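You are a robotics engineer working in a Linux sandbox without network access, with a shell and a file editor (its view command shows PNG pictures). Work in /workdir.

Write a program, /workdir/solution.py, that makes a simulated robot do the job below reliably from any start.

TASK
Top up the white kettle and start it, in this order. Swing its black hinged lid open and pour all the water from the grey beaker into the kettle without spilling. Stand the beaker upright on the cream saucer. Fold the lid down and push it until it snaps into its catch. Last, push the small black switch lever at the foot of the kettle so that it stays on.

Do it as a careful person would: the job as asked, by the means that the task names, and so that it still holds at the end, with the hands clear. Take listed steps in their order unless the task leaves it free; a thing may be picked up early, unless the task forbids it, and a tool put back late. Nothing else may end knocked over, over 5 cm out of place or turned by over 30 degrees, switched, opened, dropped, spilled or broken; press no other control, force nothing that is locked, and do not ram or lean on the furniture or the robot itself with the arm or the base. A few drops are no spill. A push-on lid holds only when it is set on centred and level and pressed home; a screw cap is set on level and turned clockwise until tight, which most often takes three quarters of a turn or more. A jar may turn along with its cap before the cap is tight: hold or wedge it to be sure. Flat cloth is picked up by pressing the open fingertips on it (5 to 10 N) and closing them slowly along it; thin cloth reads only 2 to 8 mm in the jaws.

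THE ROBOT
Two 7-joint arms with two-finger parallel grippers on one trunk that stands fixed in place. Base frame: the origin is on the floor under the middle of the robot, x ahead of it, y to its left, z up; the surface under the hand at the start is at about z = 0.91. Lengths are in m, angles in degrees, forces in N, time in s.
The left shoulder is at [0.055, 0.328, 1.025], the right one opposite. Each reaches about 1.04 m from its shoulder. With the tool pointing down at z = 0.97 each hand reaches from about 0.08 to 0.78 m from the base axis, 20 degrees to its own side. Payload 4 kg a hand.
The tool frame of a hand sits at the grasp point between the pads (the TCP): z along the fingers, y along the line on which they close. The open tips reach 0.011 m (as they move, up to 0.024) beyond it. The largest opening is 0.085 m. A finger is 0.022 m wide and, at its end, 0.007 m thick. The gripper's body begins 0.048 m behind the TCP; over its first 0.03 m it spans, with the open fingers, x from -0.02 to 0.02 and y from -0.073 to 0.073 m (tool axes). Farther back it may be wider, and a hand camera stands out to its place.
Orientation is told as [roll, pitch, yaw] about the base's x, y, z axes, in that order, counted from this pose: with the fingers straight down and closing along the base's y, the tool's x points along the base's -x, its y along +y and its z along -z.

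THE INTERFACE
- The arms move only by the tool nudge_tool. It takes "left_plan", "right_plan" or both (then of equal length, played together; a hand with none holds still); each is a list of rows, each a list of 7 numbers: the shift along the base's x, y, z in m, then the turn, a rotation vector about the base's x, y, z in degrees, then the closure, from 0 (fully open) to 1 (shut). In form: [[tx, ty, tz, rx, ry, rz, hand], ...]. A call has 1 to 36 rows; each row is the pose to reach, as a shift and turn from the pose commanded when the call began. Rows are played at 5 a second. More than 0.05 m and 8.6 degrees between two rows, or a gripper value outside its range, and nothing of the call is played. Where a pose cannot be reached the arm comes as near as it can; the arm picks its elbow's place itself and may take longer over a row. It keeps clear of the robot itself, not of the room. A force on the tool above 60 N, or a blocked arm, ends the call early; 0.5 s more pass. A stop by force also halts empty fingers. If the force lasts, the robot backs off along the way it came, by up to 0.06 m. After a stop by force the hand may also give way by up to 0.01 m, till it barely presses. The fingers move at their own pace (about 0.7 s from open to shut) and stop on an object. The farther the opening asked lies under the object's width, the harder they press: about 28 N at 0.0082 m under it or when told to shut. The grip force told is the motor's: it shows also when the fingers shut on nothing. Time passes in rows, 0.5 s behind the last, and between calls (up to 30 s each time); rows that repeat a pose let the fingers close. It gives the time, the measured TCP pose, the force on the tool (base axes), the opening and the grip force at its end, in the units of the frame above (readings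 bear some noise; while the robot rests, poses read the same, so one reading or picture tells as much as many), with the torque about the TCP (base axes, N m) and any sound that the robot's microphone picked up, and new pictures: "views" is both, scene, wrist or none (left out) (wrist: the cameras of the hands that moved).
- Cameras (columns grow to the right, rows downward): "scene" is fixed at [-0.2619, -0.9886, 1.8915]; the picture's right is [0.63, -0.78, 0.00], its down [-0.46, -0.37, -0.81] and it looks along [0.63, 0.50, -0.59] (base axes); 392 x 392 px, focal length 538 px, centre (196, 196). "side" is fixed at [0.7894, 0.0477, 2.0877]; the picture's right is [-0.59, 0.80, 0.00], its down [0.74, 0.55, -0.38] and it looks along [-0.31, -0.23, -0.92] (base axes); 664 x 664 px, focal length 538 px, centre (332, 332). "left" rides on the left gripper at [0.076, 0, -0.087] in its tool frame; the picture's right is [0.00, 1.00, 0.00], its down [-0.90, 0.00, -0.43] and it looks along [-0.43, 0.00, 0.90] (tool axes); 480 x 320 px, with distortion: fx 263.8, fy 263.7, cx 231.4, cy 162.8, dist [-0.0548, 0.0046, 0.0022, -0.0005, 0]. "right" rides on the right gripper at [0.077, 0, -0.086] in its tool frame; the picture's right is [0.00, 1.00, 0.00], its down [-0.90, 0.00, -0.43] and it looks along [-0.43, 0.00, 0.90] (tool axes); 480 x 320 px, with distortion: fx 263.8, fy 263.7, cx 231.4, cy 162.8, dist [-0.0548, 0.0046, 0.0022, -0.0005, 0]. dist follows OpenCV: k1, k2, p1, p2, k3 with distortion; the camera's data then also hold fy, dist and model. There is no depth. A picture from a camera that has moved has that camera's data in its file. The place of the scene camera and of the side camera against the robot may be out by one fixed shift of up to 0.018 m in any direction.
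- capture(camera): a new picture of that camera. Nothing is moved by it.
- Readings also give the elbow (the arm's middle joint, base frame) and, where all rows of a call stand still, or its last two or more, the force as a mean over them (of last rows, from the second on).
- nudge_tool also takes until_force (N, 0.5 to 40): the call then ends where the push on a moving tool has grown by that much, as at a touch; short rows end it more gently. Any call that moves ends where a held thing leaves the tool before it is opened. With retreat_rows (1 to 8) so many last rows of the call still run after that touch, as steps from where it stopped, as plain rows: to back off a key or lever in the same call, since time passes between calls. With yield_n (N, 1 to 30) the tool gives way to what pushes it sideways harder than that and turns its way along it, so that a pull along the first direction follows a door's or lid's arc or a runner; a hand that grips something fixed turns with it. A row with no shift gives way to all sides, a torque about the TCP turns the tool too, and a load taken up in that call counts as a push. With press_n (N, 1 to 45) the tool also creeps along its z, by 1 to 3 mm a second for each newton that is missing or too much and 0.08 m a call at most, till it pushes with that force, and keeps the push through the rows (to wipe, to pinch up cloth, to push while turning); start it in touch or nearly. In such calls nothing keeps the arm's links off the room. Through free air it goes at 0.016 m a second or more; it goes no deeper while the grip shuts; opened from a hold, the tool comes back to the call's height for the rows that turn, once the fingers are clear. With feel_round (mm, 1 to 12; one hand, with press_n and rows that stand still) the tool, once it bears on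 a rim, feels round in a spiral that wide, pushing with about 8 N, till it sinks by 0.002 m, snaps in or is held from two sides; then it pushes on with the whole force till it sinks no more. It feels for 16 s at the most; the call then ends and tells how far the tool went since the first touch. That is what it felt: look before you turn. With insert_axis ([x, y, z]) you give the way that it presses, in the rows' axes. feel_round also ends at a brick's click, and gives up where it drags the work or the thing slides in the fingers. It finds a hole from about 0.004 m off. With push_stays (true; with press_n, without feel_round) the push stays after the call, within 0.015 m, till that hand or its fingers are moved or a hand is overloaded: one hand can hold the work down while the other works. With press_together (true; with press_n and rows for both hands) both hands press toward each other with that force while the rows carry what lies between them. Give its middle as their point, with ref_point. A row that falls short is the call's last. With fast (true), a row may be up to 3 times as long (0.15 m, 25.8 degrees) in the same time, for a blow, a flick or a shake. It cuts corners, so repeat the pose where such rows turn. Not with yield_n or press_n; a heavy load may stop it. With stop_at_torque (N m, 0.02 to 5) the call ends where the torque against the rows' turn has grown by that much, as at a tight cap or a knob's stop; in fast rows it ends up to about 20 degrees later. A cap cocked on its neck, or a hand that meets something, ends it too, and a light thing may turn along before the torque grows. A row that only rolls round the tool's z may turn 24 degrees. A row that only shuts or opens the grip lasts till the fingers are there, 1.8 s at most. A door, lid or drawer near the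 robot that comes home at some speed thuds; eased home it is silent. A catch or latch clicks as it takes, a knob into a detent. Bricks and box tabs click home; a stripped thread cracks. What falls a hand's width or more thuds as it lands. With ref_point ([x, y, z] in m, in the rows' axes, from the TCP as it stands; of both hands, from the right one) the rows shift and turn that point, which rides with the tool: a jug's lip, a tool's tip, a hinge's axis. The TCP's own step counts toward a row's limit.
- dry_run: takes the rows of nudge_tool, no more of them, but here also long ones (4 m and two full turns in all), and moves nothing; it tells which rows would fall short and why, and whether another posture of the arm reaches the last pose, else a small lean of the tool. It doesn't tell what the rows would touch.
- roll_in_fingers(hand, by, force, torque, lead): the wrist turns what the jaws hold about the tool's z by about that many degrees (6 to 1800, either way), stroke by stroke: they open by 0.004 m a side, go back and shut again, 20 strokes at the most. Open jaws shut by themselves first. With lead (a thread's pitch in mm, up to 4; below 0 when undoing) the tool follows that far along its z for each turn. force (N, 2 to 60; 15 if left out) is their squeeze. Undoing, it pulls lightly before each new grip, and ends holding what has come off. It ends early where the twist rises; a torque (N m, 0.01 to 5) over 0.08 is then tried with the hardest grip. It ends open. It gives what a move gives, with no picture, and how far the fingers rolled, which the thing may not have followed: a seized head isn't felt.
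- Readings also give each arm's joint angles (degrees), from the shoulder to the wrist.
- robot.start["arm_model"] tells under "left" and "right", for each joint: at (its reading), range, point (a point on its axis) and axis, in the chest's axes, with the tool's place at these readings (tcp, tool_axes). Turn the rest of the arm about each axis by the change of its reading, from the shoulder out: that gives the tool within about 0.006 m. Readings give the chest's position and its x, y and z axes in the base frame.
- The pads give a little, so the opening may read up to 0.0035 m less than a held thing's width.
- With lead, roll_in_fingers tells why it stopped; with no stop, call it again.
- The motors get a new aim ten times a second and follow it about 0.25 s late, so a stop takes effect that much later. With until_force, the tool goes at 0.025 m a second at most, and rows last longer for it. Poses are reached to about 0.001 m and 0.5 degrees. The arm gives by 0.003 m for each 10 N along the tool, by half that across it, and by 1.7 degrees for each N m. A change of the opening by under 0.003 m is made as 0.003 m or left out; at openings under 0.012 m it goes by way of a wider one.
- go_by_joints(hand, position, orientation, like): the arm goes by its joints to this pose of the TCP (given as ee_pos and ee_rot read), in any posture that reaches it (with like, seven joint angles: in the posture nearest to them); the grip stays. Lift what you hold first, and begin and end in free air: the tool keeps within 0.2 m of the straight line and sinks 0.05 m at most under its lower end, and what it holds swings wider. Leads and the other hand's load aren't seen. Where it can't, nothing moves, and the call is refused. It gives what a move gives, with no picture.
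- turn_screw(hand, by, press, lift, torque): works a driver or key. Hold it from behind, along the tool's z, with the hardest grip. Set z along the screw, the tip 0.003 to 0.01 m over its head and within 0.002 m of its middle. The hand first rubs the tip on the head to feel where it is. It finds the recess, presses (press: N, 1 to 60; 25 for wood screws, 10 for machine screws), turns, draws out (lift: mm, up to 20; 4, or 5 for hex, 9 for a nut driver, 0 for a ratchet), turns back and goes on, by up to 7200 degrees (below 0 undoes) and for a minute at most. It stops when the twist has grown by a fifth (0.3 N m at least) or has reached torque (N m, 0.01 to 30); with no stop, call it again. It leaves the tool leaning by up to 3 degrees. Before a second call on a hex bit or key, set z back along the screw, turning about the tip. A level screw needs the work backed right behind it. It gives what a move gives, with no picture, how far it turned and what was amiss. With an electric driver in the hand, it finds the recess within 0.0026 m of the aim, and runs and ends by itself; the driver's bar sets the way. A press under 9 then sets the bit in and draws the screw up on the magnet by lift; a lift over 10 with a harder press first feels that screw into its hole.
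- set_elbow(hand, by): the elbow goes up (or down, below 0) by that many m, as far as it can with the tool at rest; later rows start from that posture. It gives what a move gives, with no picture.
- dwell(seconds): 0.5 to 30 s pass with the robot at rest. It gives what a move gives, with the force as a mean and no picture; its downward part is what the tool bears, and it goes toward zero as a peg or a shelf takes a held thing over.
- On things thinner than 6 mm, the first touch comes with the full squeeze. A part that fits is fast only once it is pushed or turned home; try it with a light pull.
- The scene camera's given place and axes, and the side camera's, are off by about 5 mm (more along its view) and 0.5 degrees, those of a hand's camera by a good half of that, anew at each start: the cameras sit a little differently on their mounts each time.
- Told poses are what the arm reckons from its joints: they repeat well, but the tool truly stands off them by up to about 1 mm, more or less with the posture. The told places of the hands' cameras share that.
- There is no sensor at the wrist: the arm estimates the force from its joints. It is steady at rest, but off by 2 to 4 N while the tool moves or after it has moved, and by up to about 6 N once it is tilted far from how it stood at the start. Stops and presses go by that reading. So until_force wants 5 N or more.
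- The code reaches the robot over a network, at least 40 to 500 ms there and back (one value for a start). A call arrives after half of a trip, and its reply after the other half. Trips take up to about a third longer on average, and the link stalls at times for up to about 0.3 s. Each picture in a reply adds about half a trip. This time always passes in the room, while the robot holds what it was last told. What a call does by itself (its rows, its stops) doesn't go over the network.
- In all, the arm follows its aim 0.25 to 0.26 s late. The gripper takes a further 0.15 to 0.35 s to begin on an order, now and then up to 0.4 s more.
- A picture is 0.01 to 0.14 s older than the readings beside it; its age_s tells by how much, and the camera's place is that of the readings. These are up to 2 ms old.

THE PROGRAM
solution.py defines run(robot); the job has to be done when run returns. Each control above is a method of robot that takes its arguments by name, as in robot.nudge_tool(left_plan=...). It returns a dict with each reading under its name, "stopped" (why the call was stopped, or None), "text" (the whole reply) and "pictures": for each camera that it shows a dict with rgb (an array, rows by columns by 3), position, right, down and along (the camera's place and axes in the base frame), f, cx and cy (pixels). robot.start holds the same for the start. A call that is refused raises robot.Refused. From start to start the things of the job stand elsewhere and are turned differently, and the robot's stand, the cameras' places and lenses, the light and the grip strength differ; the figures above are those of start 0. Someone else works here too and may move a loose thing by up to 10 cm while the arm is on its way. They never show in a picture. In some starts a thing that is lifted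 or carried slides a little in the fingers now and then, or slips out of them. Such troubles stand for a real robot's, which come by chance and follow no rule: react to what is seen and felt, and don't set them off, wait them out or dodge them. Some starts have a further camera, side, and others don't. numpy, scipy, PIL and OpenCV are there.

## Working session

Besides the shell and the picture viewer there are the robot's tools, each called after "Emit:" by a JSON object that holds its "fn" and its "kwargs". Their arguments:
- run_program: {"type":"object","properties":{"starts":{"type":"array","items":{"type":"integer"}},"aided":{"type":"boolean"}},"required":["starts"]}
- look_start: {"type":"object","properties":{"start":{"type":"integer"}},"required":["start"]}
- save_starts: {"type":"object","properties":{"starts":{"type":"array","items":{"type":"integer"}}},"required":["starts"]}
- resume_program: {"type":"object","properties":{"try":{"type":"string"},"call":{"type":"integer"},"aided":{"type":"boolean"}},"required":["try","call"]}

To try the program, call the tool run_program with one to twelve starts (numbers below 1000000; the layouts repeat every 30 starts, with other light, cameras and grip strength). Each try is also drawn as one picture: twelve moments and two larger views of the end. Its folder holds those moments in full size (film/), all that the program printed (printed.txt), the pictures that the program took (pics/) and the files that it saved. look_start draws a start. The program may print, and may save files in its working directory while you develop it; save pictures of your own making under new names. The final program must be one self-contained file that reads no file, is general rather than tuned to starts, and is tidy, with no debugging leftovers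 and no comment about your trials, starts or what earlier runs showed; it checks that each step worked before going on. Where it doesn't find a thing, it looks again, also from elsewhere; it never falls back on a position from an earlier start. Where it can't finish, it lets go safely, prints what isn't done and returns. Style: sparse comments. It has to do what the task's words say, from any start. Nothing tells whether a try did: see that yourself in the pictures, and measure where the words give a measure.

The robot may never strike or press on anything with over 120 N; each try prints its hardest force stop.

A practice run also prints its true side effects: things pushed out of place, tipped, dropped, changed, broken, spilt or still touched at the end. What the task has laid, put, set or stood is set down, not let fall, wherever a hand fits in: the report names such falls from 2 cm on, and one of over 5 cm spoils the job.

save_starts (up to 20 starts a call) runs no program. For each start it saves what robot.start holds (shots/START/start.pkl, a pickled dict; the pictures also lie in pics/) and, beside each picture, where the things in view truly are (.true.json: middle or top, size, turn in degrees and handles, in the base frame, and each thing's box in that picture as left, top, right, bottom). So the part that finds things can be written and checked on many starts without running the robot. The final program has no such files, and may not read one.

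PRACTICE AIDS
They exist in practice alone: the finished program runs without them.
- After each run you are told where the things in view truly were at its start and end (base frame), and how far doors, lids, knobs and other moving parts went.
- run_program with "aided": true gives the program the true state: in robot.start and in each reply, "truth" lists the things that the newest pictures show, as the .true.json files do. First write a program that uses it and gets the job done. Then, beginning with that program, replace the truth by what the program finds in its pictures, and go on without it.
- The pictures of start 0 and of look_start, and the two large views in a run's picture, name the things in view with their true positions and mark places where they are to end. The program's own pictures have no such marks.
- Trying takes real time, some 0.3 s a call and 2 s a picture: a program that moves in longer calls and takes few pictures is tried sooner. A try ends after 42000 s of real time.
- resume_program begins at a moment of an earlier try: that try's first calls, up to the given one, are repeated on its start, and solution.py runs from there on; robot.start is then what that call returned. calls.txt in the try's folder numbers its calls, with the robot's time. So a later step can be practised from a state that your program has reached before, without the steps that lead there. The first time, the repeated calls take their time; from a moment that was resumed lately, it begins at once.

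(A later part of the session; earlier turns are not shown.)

```bash
cd /workdir && ls && wc -l p_*.py solution.py && cmp solution.py snap/final2/solution.py && echo same
```

```text
__pycache__
an2.py
cal.py
cal2.py
cal3.py
dbg.py
dev.py
e1.py
e10.py
e11.py
e12.py
e13.py
e14.py
e15.py
e2.py
e3.py
e4.py
e5.py
e6.py
e7.py
e8.py
e9.py
ed.py
expA.py
expB.py
expC.py
expD.py
f_100.txt
f_a.txt
f_b.txt
fake.py
faultA.py
faultB.py
faultC.py
fing0.pkl
fing1.pkl
fk.sh
hook.py
kd.py
kin0.py
kshape.pkl
lib.py
lib0.py
lp.py
mk.sh
mk2.py
mk_data.py
mont.py
mont2.py
o1.txt
o2.txt
old
p_arm.py
p_core.py
p_find.py
p_fit.bak
p_fit.py
p_job.bak
p_job.py
p_paths.py
p_view.py
pics
pr.sh
probe.py
pv.py
room.py
runs
s_a.txt
s_b.txt
sheet.py
shots
snap
solution.py
start0
stress.py
summ.py
t1.py
t10.py
t11.py
t12.py
t13.py
t14.py
t2.py
t20.py
t21.py
t22.py
t23.py
t24.py
t25.py
t26.py
t27.py
t28.py
t29.py
t3.py
t4.py
t5.py
t6.py
t7.py
t8.py
t9.py
t_a.txt
t_b.txt
t_col.py
t_find.py
t_plan.py
t_shape.py
t_v.py
track.py
v
vdev.py
zoom.py
   112 p_arm.py
   309 p_core.py
   112 p_find.py
   232 p_fit.py
   429 p_job.py
   145 p_paths.py
   159 p_view.py
  1498 solution.py
  2996 total
same
```

```bash
cd /workdir && cat p_core.py p_paths.py
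```

```text
"""Top up the kettle and start it: lid open, pour, beaker on the saucer, lid shut, switch on."""
import contextlib
import copy
import itertools
from collections import namedtuple

import cv2
import numpy as np
from scipy.ndimage import gaussian_filter1d
from scipy.spatial import ConvexHull
from scipy.spatial.transform import Rotation

X, Y, UP = np.eye(3)
FINGERS_DOWN = np.diag([-1.0, 1.0, -1.0])
COUNTER = 0.91
OPEN = 0.0853
RANDOM = np.random.default_rng(0)

BEAKER_RADIUS, BEAKER_BORE, BEAKER_HEIGHT = 0.0365, 0.0338, 0.095
SAUCER_RADIUS, SAUCER_RIM, SAUCER_WELL = 0.075, 0.930, 0.916
BOTTLE_RADIUS, BOTTLE_TOP = 0.034, 1.13

# Kettle frame: origin on the floor under its axis, y towards the spout, x towards its back.
BODY_FOOT, MOUTH = 0.943, 1.122
HINGE = np.array([0.0, -0.0613, 1.125])
KNOB = np.array([0.0, 0.0135, 1.148])
LID_AJAR, LID_OPEN = 3.0, 82.0
LEVER_OUT = np.array([-0.866, -0.5, 0.0])
LEVER_PAD = 0.116 * LEVER_OUT + 0.951 * UP
HANDLE = np.array([[0, -0.061, 1.104], [0, -0.099, 1.107], [0, -0.114, 1.099], [0, -0.122, 1.085],
                   [0, -0.127, 0.996], [0, -0.120, 0.981], [0, -0.109, 0.972], [0, -0.078, 0.964]])


class Trouble(Exception):
    pass


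# ---------------------------------------------------------------- geometry

def length(v):
    return np.sqrt(np.einsum("...i,...i", v, v))


def unit(v):
    v = np.asarray(v, float)
    return v / length(v)[..., None]


def turn(axis, degrees):
    return Rotation.from_rotvec(np.asarray(axis) * np.radians(degrees)[..., None]).as_matrix()


def apply(R, v):
    return np.einsum("...ij,...j->...i", R, v)


def inverse(R):
    return np.swapaxes(R, -1, -2)


def turn_between(R0, R1):
    return Rotation.from_matrix(R1 @ inverse(R0)).as_rotvec()


def heading(degrees):
    return apply(turn(UP, degrees), X)


def bearing(v):
    return np.degrees(np.arctan2(v[..., 1], v[..., 0]))


def aim(yaw, pitch, roll=0.0):
    """Fingers along this heading, this far below level, the camera on top at roll 0."""
    return turn(UP, yaw) @ turn(Y, pitch - 90.0) @ FINGERS_DOWN @ turn(UP, roll + 180.0)


def blend(a, b, share):
    spin = Rotation.from_rotvec(turn_between(a[1], b[1]) * share).as_matrix()
    return a[0] + (b[0] - a[0]) * share, spin @ a[1]


def level(xy, z):
    return np.asarray(xy, float)[..., :2] @ np.eye(3)[:2] + z * UP


def tip_reach(width):
    return float(np.interp(width, [0.0, 0.025, 0.05, 0.072, OPEN], [0.024, 0.0235, 0.021, 0.016, 0.011]))


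class Kettle:
    def __init__(self, x, y, yaw, z=0.0, lid=0.0):
        self.origin, self.yaw, self.axes, self.lid = np.array([x, y, z]), yaw, turn(UP, yaw), lid

    def at(self, point):
        return self.origin + np.asarray(point) @ self.axes.T

    def on_lid(self, point, angle):
        return self.at(HINGE + (np.asarray(point) - HINGE) @ turn(X, angle).T)


# ---------------------------------------------------------------- clearance: distances of points, given as columns

def norm(columns):
    return np.sqrt((columns * columns).sum(0))


def cylinder(middle, axis, radius, half, taper=0.0):
    def distance(p):
        d = p - middle[:, None]
        h = axis @ d
        out, end = norm(d - np.outer(axis, h)) - radius + taper * np.clip(h, -half, half), np.abs(h) - half
        return np.minimum(np.maximum(out, end), 0) + norm(np.maximum([out, end], 0))
    return distance


def post(xy, radius, top, taper=0.0):
    return cylinder(level(xy, (top + COUNTER) / 2), UP, radius, (top - COUNTER) / 2, taper)


def rod(a, b, radius):
    def distance(p):
        d = p - a[:, None]
        return norm(d - np.outer(b - a, np.clip((b - a) @ d / length(b - a) ** 2, 0, 1))) - radius
    return distance


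def block(kettle, low, high):
    def distance(p):
        local = kettle.axes.T @ (p - kettle.origin[:, None])
        out = np.maximum(np.c_[low] - local, local - np.c_[high])
        return np.minimum(out.max(0), 0) + norm(np.maximum(out, 0))
    return distance


def kettle_obstacles(k):
    """(name, distance function, clearance wanted) for the kettle and the corner that it stands in."""
    normal = k.axes @ turn(X, k.lid) @ UP
    return [("counter", lambda p: p[2] - COUNTER, 0.02),
            ("wall", block(k, [0.15, -2, 0], [1, 2, 3]), 0.03),
            ("wall", block(k, [-2, 0.55, 0], [1, 2, 3]), 0.03),
            ("shelf", block(k, [-0.035, -2, 1.41], [1, 2, 3]), 0.04),
            ("tap", block(k, [-0.11, -0.61, 0], [1, -0.5, 1.3]), 0.04),
            ("iron", block(k, [-0.4, 0.27, 0], [1, 0.6, 1.04]), 0.04),
            ("body", post(k.origin, 0.0705, MOUTH, 0.1), 0.018),
            ("body", rod(k.at([0, 0.05, 1.105]), k.at([0, 0.07, 1.112]), 0.012), 0.018),
            ("lever", post(k.origin, 0.091, 0.934), 0.015),
            ("lever", rod(k.at(LEVER_PAD - 0.04 * LEVER_OUT), k.at(LEVER_PAD), 0.013), 0.02),
            ("handle", rod(k.at([0, -0.06, 1.103]), k.at([0, -0.115, 1.1]), 0.015), 0.015),
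            ("handle", rod(k.at([0, -0.117, 1.1]), k.at([0, -0.12, 0.98]), 0.018), 0.015),
            ("lid", cylinder(k.on_lid([0, 0, 1.126], k.lid), normal, 0.058, 0.008), 0.02),
            ("lid", cylinder(k.on_lid(KNOB, k.lid), normal, 0.011, 0.005), 0.02)]


def hand_balls(width):
    """Balls (x, y, z, radius) that cover the hand; the first four are the fingers."""
    shut, side, tip = 1 - width / OPEN, width / 2 + 0.005, tip_reach(width)
    pairs = [(0, side, tip - 0.008, 0.012), (0, side, tip - 0.026, 0.013),
             (0, side + 0.011, tip - 0.047, 0.017), (0, 0.056 - 0.02 * shut, -0.06 + 0.014 * shut, 0.018),
             (0, 0.054 - 0.003 * shut, -0.085 + 0.021 * shut, 0.018), (0, 0.018, -0.076, 0.027),
             (0.06, 0.027, -0.151, 0.024)]
    balls = [(x, s * y, z, r) for x, y, z, r in pairs for s in (1, -1)]
    balls += [(0, 0, z, 0.041) for z in (-0.12, -0.155, -0.19, -0.23)]
    balls += [(0, 0, -0.27, 0.05), (0, 0, -0.31, 0.058), (-0.04, 0, -0.101, 0.025),
              (0.081, 0, -0.1, 0.02), (0.055, 0, -0.113, 0.012)]
    return np.array(balls)


# ---------------------------------------------------------------- arm model and path search

class Chain:
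    """Batched kinematics of one arm."""

    def __init__(self, start, side):
        model, chest = start["arm_model"][side], np.array(start["chest position"])
        axes = np.array(start["chest axes"]).T
        self.rest, self.limits = np.radians(model["at"]), np.radians(model["range"]).T
        self.points, self.axes = chest + np.array(model["point"]) @ axes.T, unit(model["axis"]) @ axes.T
        self.tcp = chest + axes @ model["tcp"]
        self.tool = Rotation.from_matrix(axes @ np.array(model["tool_axes"]).T).as_matrix()
        self.skew = [np.cross(np.eye(3), a) for a in self.axes]
        self.shoulder = self.points[1]

    def forward(self, q):
        R, t = np.tile(np.eye(3), (len(q), 1, 1)), 0.0
        points, axes = np.empty((2, len(q), 7, 3))
        for i, K in enumerate(self.skew):
            points[:, i], axes[:, i] = R @ self.points[i] + t, R @ self.axes[i]
            a = (q[:, i] - self.rest[i])[:, None, None]
            R = R @ (np.eye(3) + np.sin(a) * K + (1 - np.cos(a)) * (K @ K))
            t = points[:, i] - R @ self.points[i]
        return R @ self.tcp + t, R @ self.tool, points, axes

    def follow(self, q, pose, rounds=2):
        """The least change of the joints towards a pose, as the arm makes it, and the miss before the last round."""
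        for _ in range(rounds):
            p, R, points, axes = self.forward(q)
            miss = np.concatenate([pose[0] - p, 0.3 * turn_between(R, pose[1])], 1)
            Jt = np.concatenate([np.cross(axes, p[:, None] - points), 0.3 * axes], 2)
            step = (Jt @ np.linalg.solve(inverse(Jt) @ Jt + 2e-5 * np.eye(6), miss[..., None]))[..., 0]
            step /= np.maximum(1, np.abs(step).max(1, keepdims=True) / 0.5)
            q = np.clip(q + step, *self.limits)
        return q, length(miss)

    def balls(self, q, hand):
        p, R, points, _ = self.forward(q)
        shoulder, elbow, wrist = points[:, 1], points[:, 3], points[:, 5]
        links = [elbow + (wrist - elbow) * s for s in (0.8, 0.6, 0.4, 0.2, 0)] + [0.7 * elbow + 0.3 * shoulder]
        middles = np.concatenate([p[:, None] + hand[..., :3] @ inverse(R), np.stack(links, 1)], 1)
        radii = np.r_[hand.reshape(-1, *hand.shape[-2:])[0, :, 3], 0.047, 0.047, 0.05, 0.055, 0.07, 0.055]
        return middles, radii


# A straight piece of path: its end pose, the jaws' opening, what the fingers (or the whole hand) may come
# close to, and points of a held thing in the tool frame.
Leg = namedtuple("Leg", "pose width touch skip load", defaults=(OPEN, (), (), None))
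Plan = namedtuple("Plan", "values joints cost worst why")


class Search:
    """Finds the free values of a path, and a posture to begin it in, by playing many on the arm model."""

    def __init__(self, chain, obstacles):
        self.chain, self.obstacles, self.margins = chain, obstacles, {}

    def note(self, name, margin):
        self.margins[name] = np.minimum(self.margins.get(name, 1.0), margin)

    def check_room(self, q, leg, wider=1.0):
        hand = hand_balls(leg.width)
        own = len(hand)
        if leg.load is not None:
            load = np.broadcast_to(leg.load, (len(q), *leg.load.shape[-2:]))
            hand = np.concatenate([np.tile(hand, (len(q), 1, 1)), np.pad(load, ((0, 0), (0, 0), (0, 1)))], 1)
        middles, radii = self.chain.balls(q, hand)
        columns = middles.T.reshape(3, -1)
        for name, distance, wanted in self.obstacles:
            if name in leg.skip:
                continue
            gaps = distance(columns).reshape(len(radii), -1) - radii[:, None]
            if name in leg.touch:
                gaps[:4] = gaps[own:hand.shape[-2]] = 1.0
            if name == "own base":
                gaps = gaps[:-6]
            self.note(name, gaps.min(0) / (wanted * wider))

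    def check_joints(self, q):
        low, high = self.chain.limits
        self.note("joint range", np.degrees(np.minimum(q - low, high - q)).min(1) / 20)
        self.note("straight wrist", 0.3 + np.degrees(np.abs(q[:, 5])) / 30)

    def check_swing(self, q0, q1, leg):
        ends = self.chain.forward(q0)[0], self.chain.forward(q1)[0]
        for share in np.linspace(0.15, 0.85, 6):
            q = q0 + (q1 - q0) * share
            p = self.chain.forward(q)[0]
            self.check_room(q, leg, 1.5)
            self.note("swing", (0.19 - length(p - ends[0] - (ends[1] - ends[0]) * share)) / 0.05)
            self.note("swing", (p[:, 2] - np.minimum(ends[0][:, 2], ends[1][:, 2]) + 0.045) / 0.02)

    def play(self, q, legs):
        pose = self.chain.forward(q)[:2]
        for leg in legs:
            end = np.broadcast_to(leg.pose[0], pose[0].shape), np.broadcast_to(leg.pose[1], pose[1].shape)
            size = np.maximum(length(end[0] - pose[0]) / 0.04, np.degrees(length(turn_between(pose[1], end[1]))) / 10)
            steps = int(np.percentile(size, 80)) + 1
            for i in range(1, steps + 1):
                before = q
                q, miss = self.chain.follow(q, blend(pose, end, i / steps), 3)
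                self.note("reach", 1.1 - miss / 0.002)
                self.note("whip", (45 - np.degrees(np.abs(q - before)).max(1) / np.maximum(size / steps, 0.5)) / 25)
                self.check_joints(q)
                self.check_room(q, leg)
            pose = end

    def best(self, build, ranges, now, guess, rounds, hops=0, size=160):
        """build(values) gives the legs and a cost; with hops, the first leg is made of so many moves by joints."""
        names, rng = list(ranges), RANDOM
        low, high = np.array([ranges[n] for n in names], float).reshape(-1, 2).T
        now = np.tile(now, (size, 1))
        values, q = rng.uniform(low, high, (size, len(names))), now.copy()
        values[0] = np.clip([guess.get(n, v) for n, v in zip(names, values[0])], low, high)
        if hops:
            q[size // 4:] = rng.uniform(*(0.7 * self.chain.limits), (size - size // 4, 7))
            q[size // 4:, 3] = 1.2
        for step in range(rounds):
            self.margins = {}
            legs, cost = build(dict(zip(names, values.T)))
            if hops:
                first = legs[0].pose
                q, _ = self.chain.follow(q, (first[0], np.broadcast_to(first[1], (size, 3, 3))), 25 if step == 0 else 10)
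                stops = np.linspace(now, q, hops + 1)
                for begin, end in zip(stops, stops[1:]):
                    self.check_swing(begin, end, legs[0])
                cost = cost + 0.004 * length(q - now)
            self.play(q, legs)
            margins = np.array([np.broadcast_to(m, size) for m in self.margins.values()])
            lack = np.minimum(1 - margins, 4 + np.log1p(np.abs(margins)))
            cost = cost + (lack ** 2).sum(0)
            order = np.argsort(cost)
            top = order[0]
            plan = Plan(dict(zip(names, values[top])), q[top], cost[top], margins[:, top].min(),
                        list(self.margins)[margins[:, top].argmin()])
            keep = size // 10
            parents = order[np.r_[np.arange(keep), rng.integers(0, keep, size - keep)]]
            spread = 0.3 * 0.75 ** step * rng.uniform(0.2, 1, (size, 1)) * (np.arange(size) >= keep)[:, None]
            values = np.clip(values[parents] + spread * (high - low) * rng.normal(size=values.shape), low, high)
            q = q[parents] + (3 * spread * rng.normal(size=q.shape) if hops else 0)
        return plan


# ---------------------------------------------------------------- the paths of the job

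GRIP_DEPTH, GRIP_SHORT = 0.031, 0.003
KNOB_WIDTH, KNOB_GAP = 0.022, 0.05
HEEL, PRY_ANGLE, PRY_GAP = np.array([-0.016, 0.03, -0.05]), 9.0, 0.036
CAMERA = np.array([0.076, 0, -0.087])
FULL_TILT = 112.0

KNOB_RANGES = dict(yaw=(-25, 35), pitch=(15, 45))
POUR_RANGES = dict(way=(-50, 50), way_end=(-60, 30), lean=(5, 45), height=(0.025, 0.06))
LEVER_RANGES = dict(yaw=(-20, 80), pitch=(35, 70), roll=(-25, 25))

# A standing beaker: the middle of its rim, and its axis. A held one: that point and its axes in the tool frame.
Beaker = namedtuple("Beaker", "rim axis")
Hold = namedtuple("Hold", "rim axes")


def drawn_back(pose, back, up=0.0):
    return pose[0] - back * pose[1][..., :, 2] + up * UP, pose[1]


def view_pose(point, v, dip):
    """The hand's camera at a distance from a point, which it sees this far below the fingers' direction."""
    R, sight = aim(v["yaw"], v["pitch"]), aim(v["yaw"], v["pitch"] + dip)[..., :, 2]
    return point - v["distance"][..., None] * sight - apply(R, CAMERA), R


def knob_pose(kettle, v, angle):
    """The pads' lower front corners on the knob, clear of the lid's dome."""
    R = turn(kettle.axes[:, 0], angle) @ aim(kettle.yaw + v["yaw"], v["pitch"])
    return kettle.on_lid(KNOB, angle) - apply(R, [-0.004, 0, tip_reach(KNOB_WIDTH) - 0.009]), R


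def knob_cost(v):
    return ((v["yaw"] - 5) / 100) ** 2 + ((v["pitch"] - 30) / 50) ** 2


def swing_legs(kettle, v, begin, end):
    first, last = knob_pose(kettle, v, begin), knob_pose(kettle, v, end)
    near = dict(touch=("body",), skip=("lid",))
    legs = [Leg(drawn_back(first, 0.16, 0.02)), Leg(drawn_back(first, 0.06), KNOB_GAP), Leg(first, KNOB_GAP, **near)]
    legs += [Leg(knob_pose(kettle, v, a), KNOB_WIDTH, **near) for a in np.linspace(begin, end, 9)[1:]]
    return legs + [Leg(drawn_back(last, 0.13), KNOB_GAP, **near), Leg(drawn_back(knob_pose(kettle, v, 0), 0.18, 0.02))]


def pry_pose(kettle, v, angle=0.0, up=0.0):
    """The fingertips round the knob and the hand rolled so that its heel bears by the hinge; it tips up about the heel."""
    flat = aim(kettle.yaw + v["pry"], -1.5, 12.0)
    tipped = turn(kettle.axes[:, 0], angle) @ flat
    heel = kettle.at(KNOB) + apply(flat, HEEL - [0, 0, 0.016]) + (0.005 + up) * UP
    return heel - apply(tipped, HEEL), tipped


def pry_legs(kettle, v):
    grip, near = pry_pose(kettle, v), dict(skip=("lid", "body", "handle"))
    front, before = Leg(drawn_back(knob_pose(kettle, v, 0), 0.16, 0.02)), Leg(drawn_back(grip, 0.05, 0.06), KNOB_GAP)
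    over, tipped = Leg(drawn_back(grip, 0, 0.028), PRY_GAP, **near), Leg(pry_pose(kettle, v, PRY_ANGLE), PRY_GAP, **near)
    return [front, before, over, tipped, over, before._replace(**near), front]


def poke_pose(point, R):
    """The shut fingers' lowest end edge on a point."""
    edge = -0.009 * np.clip(3 * R[..., 2, :1], -1, 1) * X + tip_reach(0.0) * UP
    return point - apply(R, edge), R


def press_legs(kettle, v):
    touch = poke_pose(kettle.at(KNOB + 0.004 * UP), aim(kettle.yaw + v["yaw"], v["steep"]))
    front, over = drawn_back(knob_pose(kettle, v, 0), 0.16, 0.02), drawn_back(touch, 0, 0.015)
    near = dict(touch=("body",), skip=("lid",))
    return [Leg(front), Leg(drawn_back(over, 0.05), 0.0), Leg(over, 0.0, **near), Leg(touch, 0.0, **near)]


def lever_legs(kettle, v):
    touch = poke_pose(kettle.at(LEVER_PAD), aim(kettle.yaw + v["yaw"], v["pitch"], v["roll"]))
    over, near = drawn_back(touch, 0, 0.025), ("lever", "counter")
    return [Leg(drawn_back(over, 0.16, 0.08)), Leg(drawn_back(over, 0.05), 0.0), Leg(over, 0.0, near), Leg(touch, 0.0, near),
            Leg(drawn_back(touch, 0, -0.012), 0.0, near)]


def hold_of(pose, rim, upright=UP):
    axis = apply(inverse(pose[1]), upright)
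    ahead = unit(np.cross(Y, axis))
    ahead = ahead * np.sign(ahead[..., 2:])
    return Hold(apply(inverse(pose[1]), rim - pose[0]), np.stack([ahead, np.cross(axis, ahead), axis], -1))


def near_the_rim(hold):
    """The fingers are too high on the beaker to keep it safe and to stay out of the water's way."""
    return hold.rim @ hold.axes[:, 2] < 0.018


def carrying(hold, rim, axes):
    R = axes @ inverse(hold.axes)
    return rim - apply(R, hold.rim), R


def loaded(pose, hold, touch=()):
    """A leg with the beaker in the hand."""
    points = np.concatenate([ring(BEAKER_RADIUS, -depth, 10) for depth in np.linspace(0, BEAKER_HEIGHT, 4)])
    return Leg(pose, 2 * BEAKER_RADIUS, touch, ("beaker",), hold.rim[..., None, :] + points @ inverse(hold.axes))


def fetch_legs(rim, v):
    grip = rim - GRIP_DEPTH * UP - GRIP_SHORT * heading(v["yaw"]), aim(v["yaw"], v["pitch"])
    before = grip[0] - 0.075 * heading(v["yaw"]) + 0.035 * UP, grip[1]
    above = before[0] - 0.015 * heading(v["yaw"]) + 0.13 * UP, grip[1]
    hold = hold_of(grip, rim)
    lifted = loaded(drawn_back(grip, 0, 0.1), hold, ("counter", "saucer", "lever", "bottle", "handle"))
    return [Leg(above), Leg(before, touch=("beaker",)), Leg(grip, skip=("beaker",)), lifted], hold


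def pour_pose(kettle, v, hold, tilt):
    """The beaker tipped to the hand's right, its lip just short of the middle of the kettle's mouth."""
    way = kettle.yaw - 90 + v["way"] + (v["way_end"] - v["way"]) * tilt / FULL_TILT
    ahead = heading(way)
    swing = turn(heading(way + 90), np.broadcast_to(tilt, np.shape(way)))
    height = MOUTH + v["height"] + np.interp(tilt, [0, 30, 50, 70, 90], [0.085, 0.075, 0.048, 0.018, 0])
    lip = kettle.at([0, 0.004, 0]) + height[..., None] * UP - 0.014 * ahead
    return carrying(hold, lip - BEAKER_RADIUS * apply(swing, ahead), swing @ turn(UP, way + 90 - v["lean"]))


def pour_legs(kettle, v, hold):
    """From the front of the kettle to the full tilt and back."""
    tilts = np.linspace(0, FULL_TILT, 9)
    poses = [pour_pose(kettle, v, hold, tilt) for tilt in np.r_[tilts, tilts[-3::-2]]]
    front = poses[0][0] - 0.16 * kettle.axes[:, 0], poses[0][1]
    return [loaded(pose, hold) for pose in (front, *poses, front)]


def place_legs(spot, v, hold):
    down = carrying(hold, spot + BEAKER_HEIGHT * UP, turn(UP, v["set_yaw"]))
    away = down[0] - 0.07 * heading(v["set_yaw"]) + 0.04 * UP, down[1]
    return [loaded(drawn_back(down, 0, 0.08), hold), loaded(down, hold, ("counter", "saucer")),
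            Leg(away, skip=("beaker",)), Leg(drawn_back(away, 0.02, 0.14), skip=("beaker",))]


def robot_obstacles(chain, other, joints):
    points = other.forward(joints[None])
    line = [*points[2][0, [1, 3, 5]], points[0][0]]
    return [("other arm", rod(a, b, 0.09), 0.05) for a, b in zip(line, line[1:])] + [
        ("mast", rod(np.array([-0.02, 0, 0.7]), np.array([-0.02, 0, 1.9]), 0.06), 0.05),
        ("own base", rod(chain.shoulder - 0.3 * UP, chain.shoulder, 0.07), 0.04)]
```

```bash
cd /workdir && cat p_job.py
```

```text
# ---------------------------------------------------------------- the job

TRIES = 6
SURVEY = np.array([[-0.25, -0.1, 0], [-0.1, -0.25, 0], [-0.35, -0.25, 0], [-0.35, 0.05, 0], [-0.15, 0.1, 0]])


class Job:
    def __init__(self, robot):
        self.robot = robot
        self.arms = [Arm(robot, side) for side in ("left", "right")]
        self.arm = self.kettle = self.beaker = self.saucer = self.bottle = self.hold = None
        self.full, self.touched_early, self.least_pry = True, False, itertools.cycle((33, 20))
        self.values, self.last_seen = {}, dict(beaker=[], saucer=[])

    # ------------------------------------------------------------ planning

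    def obstacles(self):
        other = self.arms[self.arm is self.arms[0]]
        found = robot_obstacles(self.arm.chain, other.chain, other.joints) + kettle_obstacles(self.kettle)
        if self.bottle is not None:
            found.append(("bottle", post(self.bottle, BOTTLE_RADIUS, BOTTLE_TOP), 0.025))
        if self.saucer is not None:
            found.append(("saucer", post(self.saucer, SAUCER_RADIUS, SAUCER_RIM), 0.015))
        if self.beaker is None:
            return found + [("beaker", block(self.kettle, [-0.5, -0.45, 0], [1, 0.2, 1.015]), 0.02)]
        return found + [("beaker", post(self.beaker.rim, BEAKER_RADIUS, self.beaker.rim[2] + 0.004), 0.03)]

    def around(self, point, span):
        way = bearing(point - self.arm.chain.shoulder)
        return way - span, way + span

    def prepare(self, build, ranges, rounds=7):
        """Finds the free values of a path and takes the arm to its first pose, by way of another posture if need be."""
        arm, search = self.arm, Search(self.arm.chain, self.obstacles())
        plan = search.best(build, ranges, arm.joints, self.values, rounds)
        winds_up = length(turn_between(arm.pose[1], build(plan.values)[0][0].pose[1])) > 2.0
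        if self.hold:
            poor = plan.worst < 0.15 and not self.full
        else:
            poor = plan.worst < 0.8 or winds_up
        for hops in (1, 2, 2) if poor else ():
            other = search.best(build, ranges, arm.joints, plan.values, rounds + 2, hops)
            if other.worst > 0.15 and other.cost < plan.cost + (0.2 if winds_up else -0.1):
                arm.repost(other.joints, hops)
                plan, winds_up = search.best(build, ranges, arm.joints, other.values, rounds), False
            if plan.worst > 0.35:
                break
        if plan.worst < 0.15:
            raise Trouble(f"no clear path ({plan.why})")
        self.values.update(plan.values)
        self.follow(build(plan.values)[0][0])
        return plan.values

    def follow(self, leg, speed=0.16):
        if self.hold:
            self.arm.move(leg.pose, speed=min(speed, 0.1), spin=25)
        else:
            self.arm.move(leg.pose, speed=speed, opening=leg.width)

    # ------------------------------------------------------------ looking

    def look(self):
        """The hand's view without the hand; with the beaker in it, this also tells how that is held now."""
        arm, view = self.arm, self.arm.picture()
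        if self.hold:
            if arm.width < 0.06:
                raise Trouble("the beaker slipped out of the fingers")
            fit = fit_hold(view, arm.pose, self.hold)
            if fit.share > 0.27:
                self.hold = fit.values
            view = self.mask_beaker(view)
        return arm.mask_hand(view)

    def mask_beaker(self, view):
        return view.without([in_hand(self.arm.pose, self.hold, 1.06 * BEAKER_SHAPE)])

    def fixed_views(self):
        for name in set(self.robot.start["pictures"]) - {"left", "right"}:
            view = View(self.robot.capture(camera=name)["pictures"][name])
            for arm in self.arms:
                middles, radii = arm.chain.balls(arm.joints[None], hand_balls(arm.width))
                view = view.without_balls(middles[0], radii)
            yield view

    def visit(self, point, pitch=(30, 60), aside=0.0, onward=lambda v: [], **ranges):
        """The view of a point from the robot's side, or None where the camera can't be taken there."""
        if self.hold:
            upright = np.degrees(np.arcsin(-self.hold.axes[2, 2]))
            pitch = upright + 10, upright + 35
        ranges.update(yaw=np.add(self.around(point, 100 if self.hold else 70), aside), pitch=pitch, distance=(0.32, 0.45))

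        def build(v):
            leg = loaded(view_pose(point, v, 2), self.hold) if self.hold else Leg(view_pose(point, v, 22))
            return [leg, *onward(v)], ((v["yaw"] - ranges["yaw"].mean()) / 100) ** 2 + (2 * (v["distance"] - 0.38)) ** 2

        with contextlib.suppress(Trouble):
            self.prepare(build, ranges, 5)
            return self.look()

    def survey(self, view):
        """Notes where bottle, beaker and saucer stand, as far as this view shows them."""
        if view is None:
            return
        others = kettle_parts(self.kettle)
        bottle = find_bottle(view, self.kettle)
        if bottle is not None:
            self.bottle = bottle
        if self.bottle is not None:
            others.append(self.bottle + BOTTLE_SHAPE)
        if not self.hold:
            self.beaker = find_beaker(view, self.kettle, others, self.saucer, self.last_seen["beaker"]) or self.beaker
            if self.beaker:
                self.last_seen["beaker"] = [self.beaker.rim]
                others.append(self.beaker.rim + 1.06 * BEAKER_SHAPE)
        saucer = find_saucer(view.without(others), self.kettle, self.last_seen["saucer"])
        if saucer is not None:
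            self.saucer, self.last_seen["saucer"] = saucer, [saucer]

    def locate(self, name, score):
        """Looks for the beaker or the saucer: where it last was, where the fixed cameras hint at it, then all over the worktop."""
        hints = (spot for view in self.fixed_views()
                 for spot in likely_spots(score, view.without(kettle_parts(self.kettle)), self.kettle, 0.1, 1))
        spots = itertools.chain(self.last_seen[name], self.kettle.at(SURVEY[:1]), hints, self.kettle.at(SURVEY[1:]))
        while getattr(self, name) is None:
            spot = next(spots, None)
            if spot is None:
                raise Trouble(f"the {name} is not to be seen")
            self.survey(self.visit(level(spot, SAUCER_RIM)))

    def locate_anew(self, name, score):
        setattr(self, name, None)
        self.survey(self.look())
        self.locate(name, score)

    def glances(self):
        """Pictures of the room: from the fixed cameras, then with each hand raised and turned about."""
        yield list(self.fixed_views())
        for arm in self.arms:
            for yaw in (-45, 0, 45):
                pose = level(arm.chain.shoulder + 0.33 * heading(yaw / 3), 1.35), aim(yaw, 60, 180)
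                plan = Search(arm.chain, []).best(lambda v: ([Leg(pose)], 0.0), {}, arm.joints, {}, 4, hops=1)
                arm.move(drawn_back(arm.pose, 0, max(1.25 - arm.pose[0][2], 0)))
                arm.repost(plan.joints)
                yield [arm.mask_hand(arm.picture()), *self.fixed_views()]

    def kettle_guesses(self):
        if self.kettle:
            yield self.kettle
        for views in self.glances():
            for spot in peaks(lambda spots: kettle_score(views, spots), grid([0.6, 0], 0.9, 0.012), 1.1, 1):
                yield Kettle(*spot[:2], kettle_yaw(views, spot), lid=self.kettle.lid if self.kettle else 0.0)

    def locate_kettle(self):
        for guess in self.kettle_guesses():
            self.kettle = guess
            self.arm = min(self.arms, key=lambda arm: length(arm.chain.shoulder - guess.origin))
            for aside in (0, -30, 30):
                view = self.visit(guess.at(1.03 * UP), (15, 30), aside)
                kettle = view and (measure_kettle(view, guess) or find_kettle(view, guess))
                if kettle:
                    self.kettle = kettle
                    return self.survey(view)
        raise Trouble("the kettle is not to be seen")

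    def check_kettle(self):
        """Makes sure that kettle and lid stand as expected, and refines their place where the view is good."""
        fit = fit_kettle(self.look(), self.kettle)
        seen = Kettle(*fit.values)
        shift = length(seen.on_lid(KNOB, seen.lid) - self.kettle.on_lid(KNOB, self.kettle.lid))
        if fit.count >= 15 and (fit.share < 0.5 or shift > 0.025):
            raise Trouble("the kettle or its lid is not where it should be")
        if fit.share > 0.7 and fit.count > 140:
            self.kettle = seen

    def approach(self, build, ranges):
        """Follows a path at the kettle to its second pose, looking from both. Gives its free values."""
        v = self.prepare(build, ranges)
        self.check_kettle()
        self.follow(build(v)[0][1])
        self.check_kettle()
        return v

    # ------------------------------------------------------------ the lid

    def pry_lid(self):
        """Eases the lid out of its catch; the heel of the hand holds the kettle down meanwhile."""
        def build(v):
            legs = pry_legs(self.kettle, v) + swing_legs(self.kettle, v, LID_AJAR, LID_OPEN)
            return legs, knob_cost(v) + ((v["pry"] - 60) / 50) ** 2

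        v = self.approach(build, dict(pry=(next(self.least_pry), 65), **KNOB_RANGES))
        arm, kettle, legs = self.arm, self.kettle, pry_legs(self.kettle, v)
        self.follow(legs[2])
        arm.move(pry_pose(kettle, v, 0, 0.008), speed=0.05)
        height = arm.feel_down(pry_pose(kettle, v), 0.009)
        if abs(height) > 0.005:
            raise Trouble("the hand did not come to rest on the lid")
        self.grip_knob()
        arm.move(*[pry_pose(kettle, v, a, min(height, 0.001) - 0.002) for a in (1, 5, PRY_ANGLE)], speed=0.02, spin=6)
        arm.move(pry_pose(kettle, v, LID_AJAR, 0.002), speed=0.02, spin=10)
        arm.grip(PRY_GAP)
        arm.move(*[leg.pose for leg in legs[4:]])

    def grip_knob(self):
        self.arm.grip(0)
        if abs(self.arm.width - KNOB_WIDTH) > 0.006:
            raise Trouble("the fingers missed the lid's knob")

    def swing_lid(self, end):
        v = self.approach(lambda v: (swing_legs(self.kettle, v, self.kettle.lid, end), knob_cost(v)), KNOB_RANGES)
        arm, kettle = self.arm, self.kettle
        legs = swing_legs(kettle, v, kettle.lid, end)
        self.follow(legs[2], 0.06)
        self.grip_knob()
        if kettle.lid < 8 and not arm.move(knob_pose(kettle, v, 8), speed=0.01, spin=10, until_force=7):
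            raise Trouble("the lid is still in its catch")
        arm.move(*[leg.pose for leg in legs[3:-2]], speed=0.05, spin=25)
        arm.grip(KNOB_GAP)
        kettle.lid = LID_OPEN if end > 45 else LID_AJAR
        self.follow(legs[-2], 0.08)
        self.follow(legs[-1])
        self.see_lid()

    def see_lid(self):
        view = self.look()
        kettle = measure_kettle(view, self.kettle)
        if not kettle:
            raise Trouble("the kettle is not where it should be")
        self.kettle = kettle
        self.survey(view)

    def open_lid(self):
        if self.kettle.lid < 8:
            self.pry_lid()
        if self.kettle.lid < LID_OPEN - 8:
            self.swing_lid(LID_OPEN + 1)
        if self.kettle.lid < LID_OPEN - 8:
            raise Trouble("the lid does not stay open")

    def shut_lid(self):
        arm = self.arm
        if self.kettle.lid > 12:
            arm.clicks = 0
            self.swing_lid(LID_AJAR + 1)
        if self.kettle.lid > 12:
            raise Trouble("the lid does not fold down")

        def build(v):
            return press_legs(self.kettle, v), knob_cost(v) + ((v["steep"] - 55) / 80) ** 2

        v = self.approach(build, dict(steep=(25, 55), **KNOB_RANGES))
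        legs = press_legs(self.kettle, v)
        self.follow(legs[2])
        arm.push_home(legs[3].pose, 0.012)
        arm.move(legs[2].pose, legs[1].pose, speed=0.08)
        self.follow(legs[0])
        self.see_lid()
        if self.kettle.lid > (LID_AJAR if arm.clicks else LID_AJAR / 2):
            raise Trouble("the lid has not snapped into its catch")

    # ------------------------------------------------------------ the beaker

    def fetch_beaker(self):
        """Grips and lifts the beaker, in a way that suits what is still to be done with it."""
        self.locate_anew("beaker", beaker_score)
        self.locate("saucer", saucer_score)
        arm, rim = self.arm, self.beaker.rim
        ranges = dict(yaw=self.around(rim, 110), pitch=(12, 32), set_yaw=self.around(self.saucer, 90), **POUR_RANGES)

        def build(v):
            legs, hold = fetch_legs(rim, v)
            legs += pour_legs(self.kettle, v, hold) if self.full else []
            return legs + place_legs(self.saucer, v, hold), 3 * v["height"]

        v = self.prepare(build, ranges, 10)
        for step, speed in ((1, 0.16), (2, 0.05)):
            self.beaker = None
            self.survey(self.look())
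            if not self.beaker or length(self.beaker.rim - rim) > 0.015:
                raise Trouble("the beaker is not where it was")
            legs, hold = fetch_legs(self.beaker.rim, v)
            self.follow(legs[step], speed)
        arm.grip(0)
        if abs(arm.width - 2 * BEAKER_RADIUS) > 0.005:
            self.beaker = None
            raise Trouble("the fingers missed the beaker")
        self.hold = hold
        self.follow(legs[3], 0.08)
        self.look()

    def check_hold(self):
        if near_the_rim(self.hold):
            raise Trouble("the beaker has slid in the fingers")

    def tip_beaker(self, v):
        self.check_hold()
        arm, tilts = self.arm, np.linspace(0, FULL_TILT, 12)
        poses = [pour_pose(self.kettle, v, self.hold, tilt) for tilt in tilts]
        arm.move(poses[0], speed=0.05, spin=15)
        if not arm.reaches(poses):
            raise Trouble("the beaker cannot be tipped from this grip")
        try:
            arm.move(*poses[1:])
            self.robot.dwell(seconds=2.2)
        finally:
            reached = np.degrees(np.arccos((arm.pose[1] @ self.hold.axes)[2, 2]))
            arm.move(*[pose for pose, tilt in zip(poses[1:], tilts[1:]) if tilt < reached - 5][::-1], poses[0])
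        if reached < FULL_TILT - 10:
            raise Trouble("the beaker was not tipped far enough")

    def pour(self):
        if not self.hold:
            self.fetch_beaker()
        self.check_hold()
        v = self.approach(lambda v: (pour_legs(self.kettle, v, self.hold), 3 * v["height"]), POUR_RANGES)
        self.tip_beaker(v)
        if water_line(self.look(), self.arm.pose, self.hold) > 2.0:
            self.tip_beaker(v)
        self.follow(pour_legs(self.kettle, v, self.hold)[-1])
        self.full = False

    def hover(self, spot):
        """Takes the beaker to just over a spot, and gives the path that stands it there."""
        v = self.prepare(lambda v: (place_legs(spot, v, self.hold), 0.0), dict(set_yaw=self.around(spot, 120)))
        self.look()
        legs = place_legs(spot, v, self.hold)
        self.arm.move(legs[0].pose, drawn_back(legs[1].pose, 0, 0.025), speed=0.08)
        return legs

    def set_down(self, legs):
        """Lets go once the beaker bears on something; an early touch is believed only after a second look."""
        arm = self.arm
        height = arm.feel_down(legs[1].pose, 0.03)
        self.touched_early = height > 0.006 and not self.touched_early
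        if self.touched_early or height < -0.027:
            self.follow(legs[0])
            raise Trouble("the beaker did not touch down where it should")
        arm.grip(OPEN)
        self.hold, self.beaker = None, Beaker(in_hand(legs[1].pose, self.hold, 0 * UP), UP)
        self.last_seen["beaker"] = [self.beaker.rim]
        arm.move(legs[2].pose, legs[3].pose, speed=0.08)

    def beaker_is_on_saucer(self):
        self.locate_anew("beaker", beaker_score)
        self.locate_anew("saucer", saucer_score)
        self.survey(self.look())
        foot = self.beaker.rim - BEAKER_HEIGHT * self.beaker.axis
        return length(foot - self.saucer) < 0.018 and self.beaker.axis[2] > np.cos(np.radians(8))

    def stand_beaker(self):
        if not self.hold:
            if self.beaker_is_on_saucer():
                return
            self.fetch_beaker()
        self.locate("saucer", saucer_score)
        for second_look in (False, True):
            spot, self.saucer = self.saucer, None
            self.survey(self.visit(spot, onward=lambda v: place_legs(spot, v, self.hold), set_yaw=self.around(spot, 120)))
            self.locate("saucer", saucer_score)
            legs = self.hover(self.saucer)
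            if second_look or saucer_is_under(self.mask_beaker(self.arm.picture()), self.kettle, self.saucer):
                break
            self.follow(legs[0])
        self.set_down(legs)
        if not self.beaker_is_on_saucer():
            raise Trouble("the beaker does not stand on the middle of the saucer")

    # ------------------------------------------------------------ the switch

    def switch_on(self):
        def build(v):
            return lever_legs(self.kettle, v), ((v["pitch"] - 55) / 50) ** 2 + ((v["yaw"] - 30) / 100) ** 2 + (v["roll"] / 50) ** 2

        v = self.approach(build, LEVER_RANGES)
        legs, lit = lever_legs(self.kettle, v), False
        self.follow(legs[2])
        self.arm.push_home(legs[3].pose, 0.0065)
        self.follow(legs[2], 0.05)
        for leg in (legs[1], legs[0]):
            self.follow(leg)
            lit |= lamp_is_lit(self.look(), self.kettle)
        if not lit:
            raise Trouble("the switch does not stay on")

    def back_off(self, put_back):
        """Opens the fingers and draws the hand away; a beaker that is still held is kept or put back."""
        arm = self.arm
        if self.hold:
            arm.grip(0)
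            if arm.width < 0.06:
                self.hold = self.beaker = None
                arm.move(drawn_back(arm.pose, 0, 0.1))
            elif put_back or near_the_rim(self.hold):
                self.set_down(self.hover(self.beaker.rim - BEAKER_HEIGHT * UP))
        elif arm:
            arm.grip(min(arm.width + 0.025, OPEN))
            clear = arm.pose[0] + arm.pose[1] @ [0.015, 0, -0.008], arm.pose[1]
            arm.move(clear, drawn_back(clear, 0.07, 0.06), speed=0.08)

    def attempt(self, step):
        """Does a step, beginning it anew with a fresh look where it goes wrong. Gives the last trouble, if none worked."""
        trouble = None
        for n in range(TRIES):
            try:
                if not self.kettle or trouble and not self.hold:
                    self.locate_kettle()
                return step()
            except Exception as why:
                trouble = str(why) or repr(why)
                    self.back_off(put_back=n % 2)
        if self.hold:
                self.back_off(put_back=True)
        return trouble


def run(robot):
    job = Job(robot)
    steps = [("open the lid", job.open_lid), ("pour the water", job.pour), ("stand the beaker on the saucer", job.stand_beaker),
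             ("shut the lid", job.shut_lid), ("switch the kettle on", job.switch_on)]
    for done, (_, step) in enumerate(steps):
        trouble = job.attempt(step)
        if trouble:
            print(f"Stopped: {trouble}. Not done: {', '.join(name for name, _ in steps[done:])}.")
            return
    print("Done: the kettle is topped up, shut and on, and the beaker stands on the saucer.")
```

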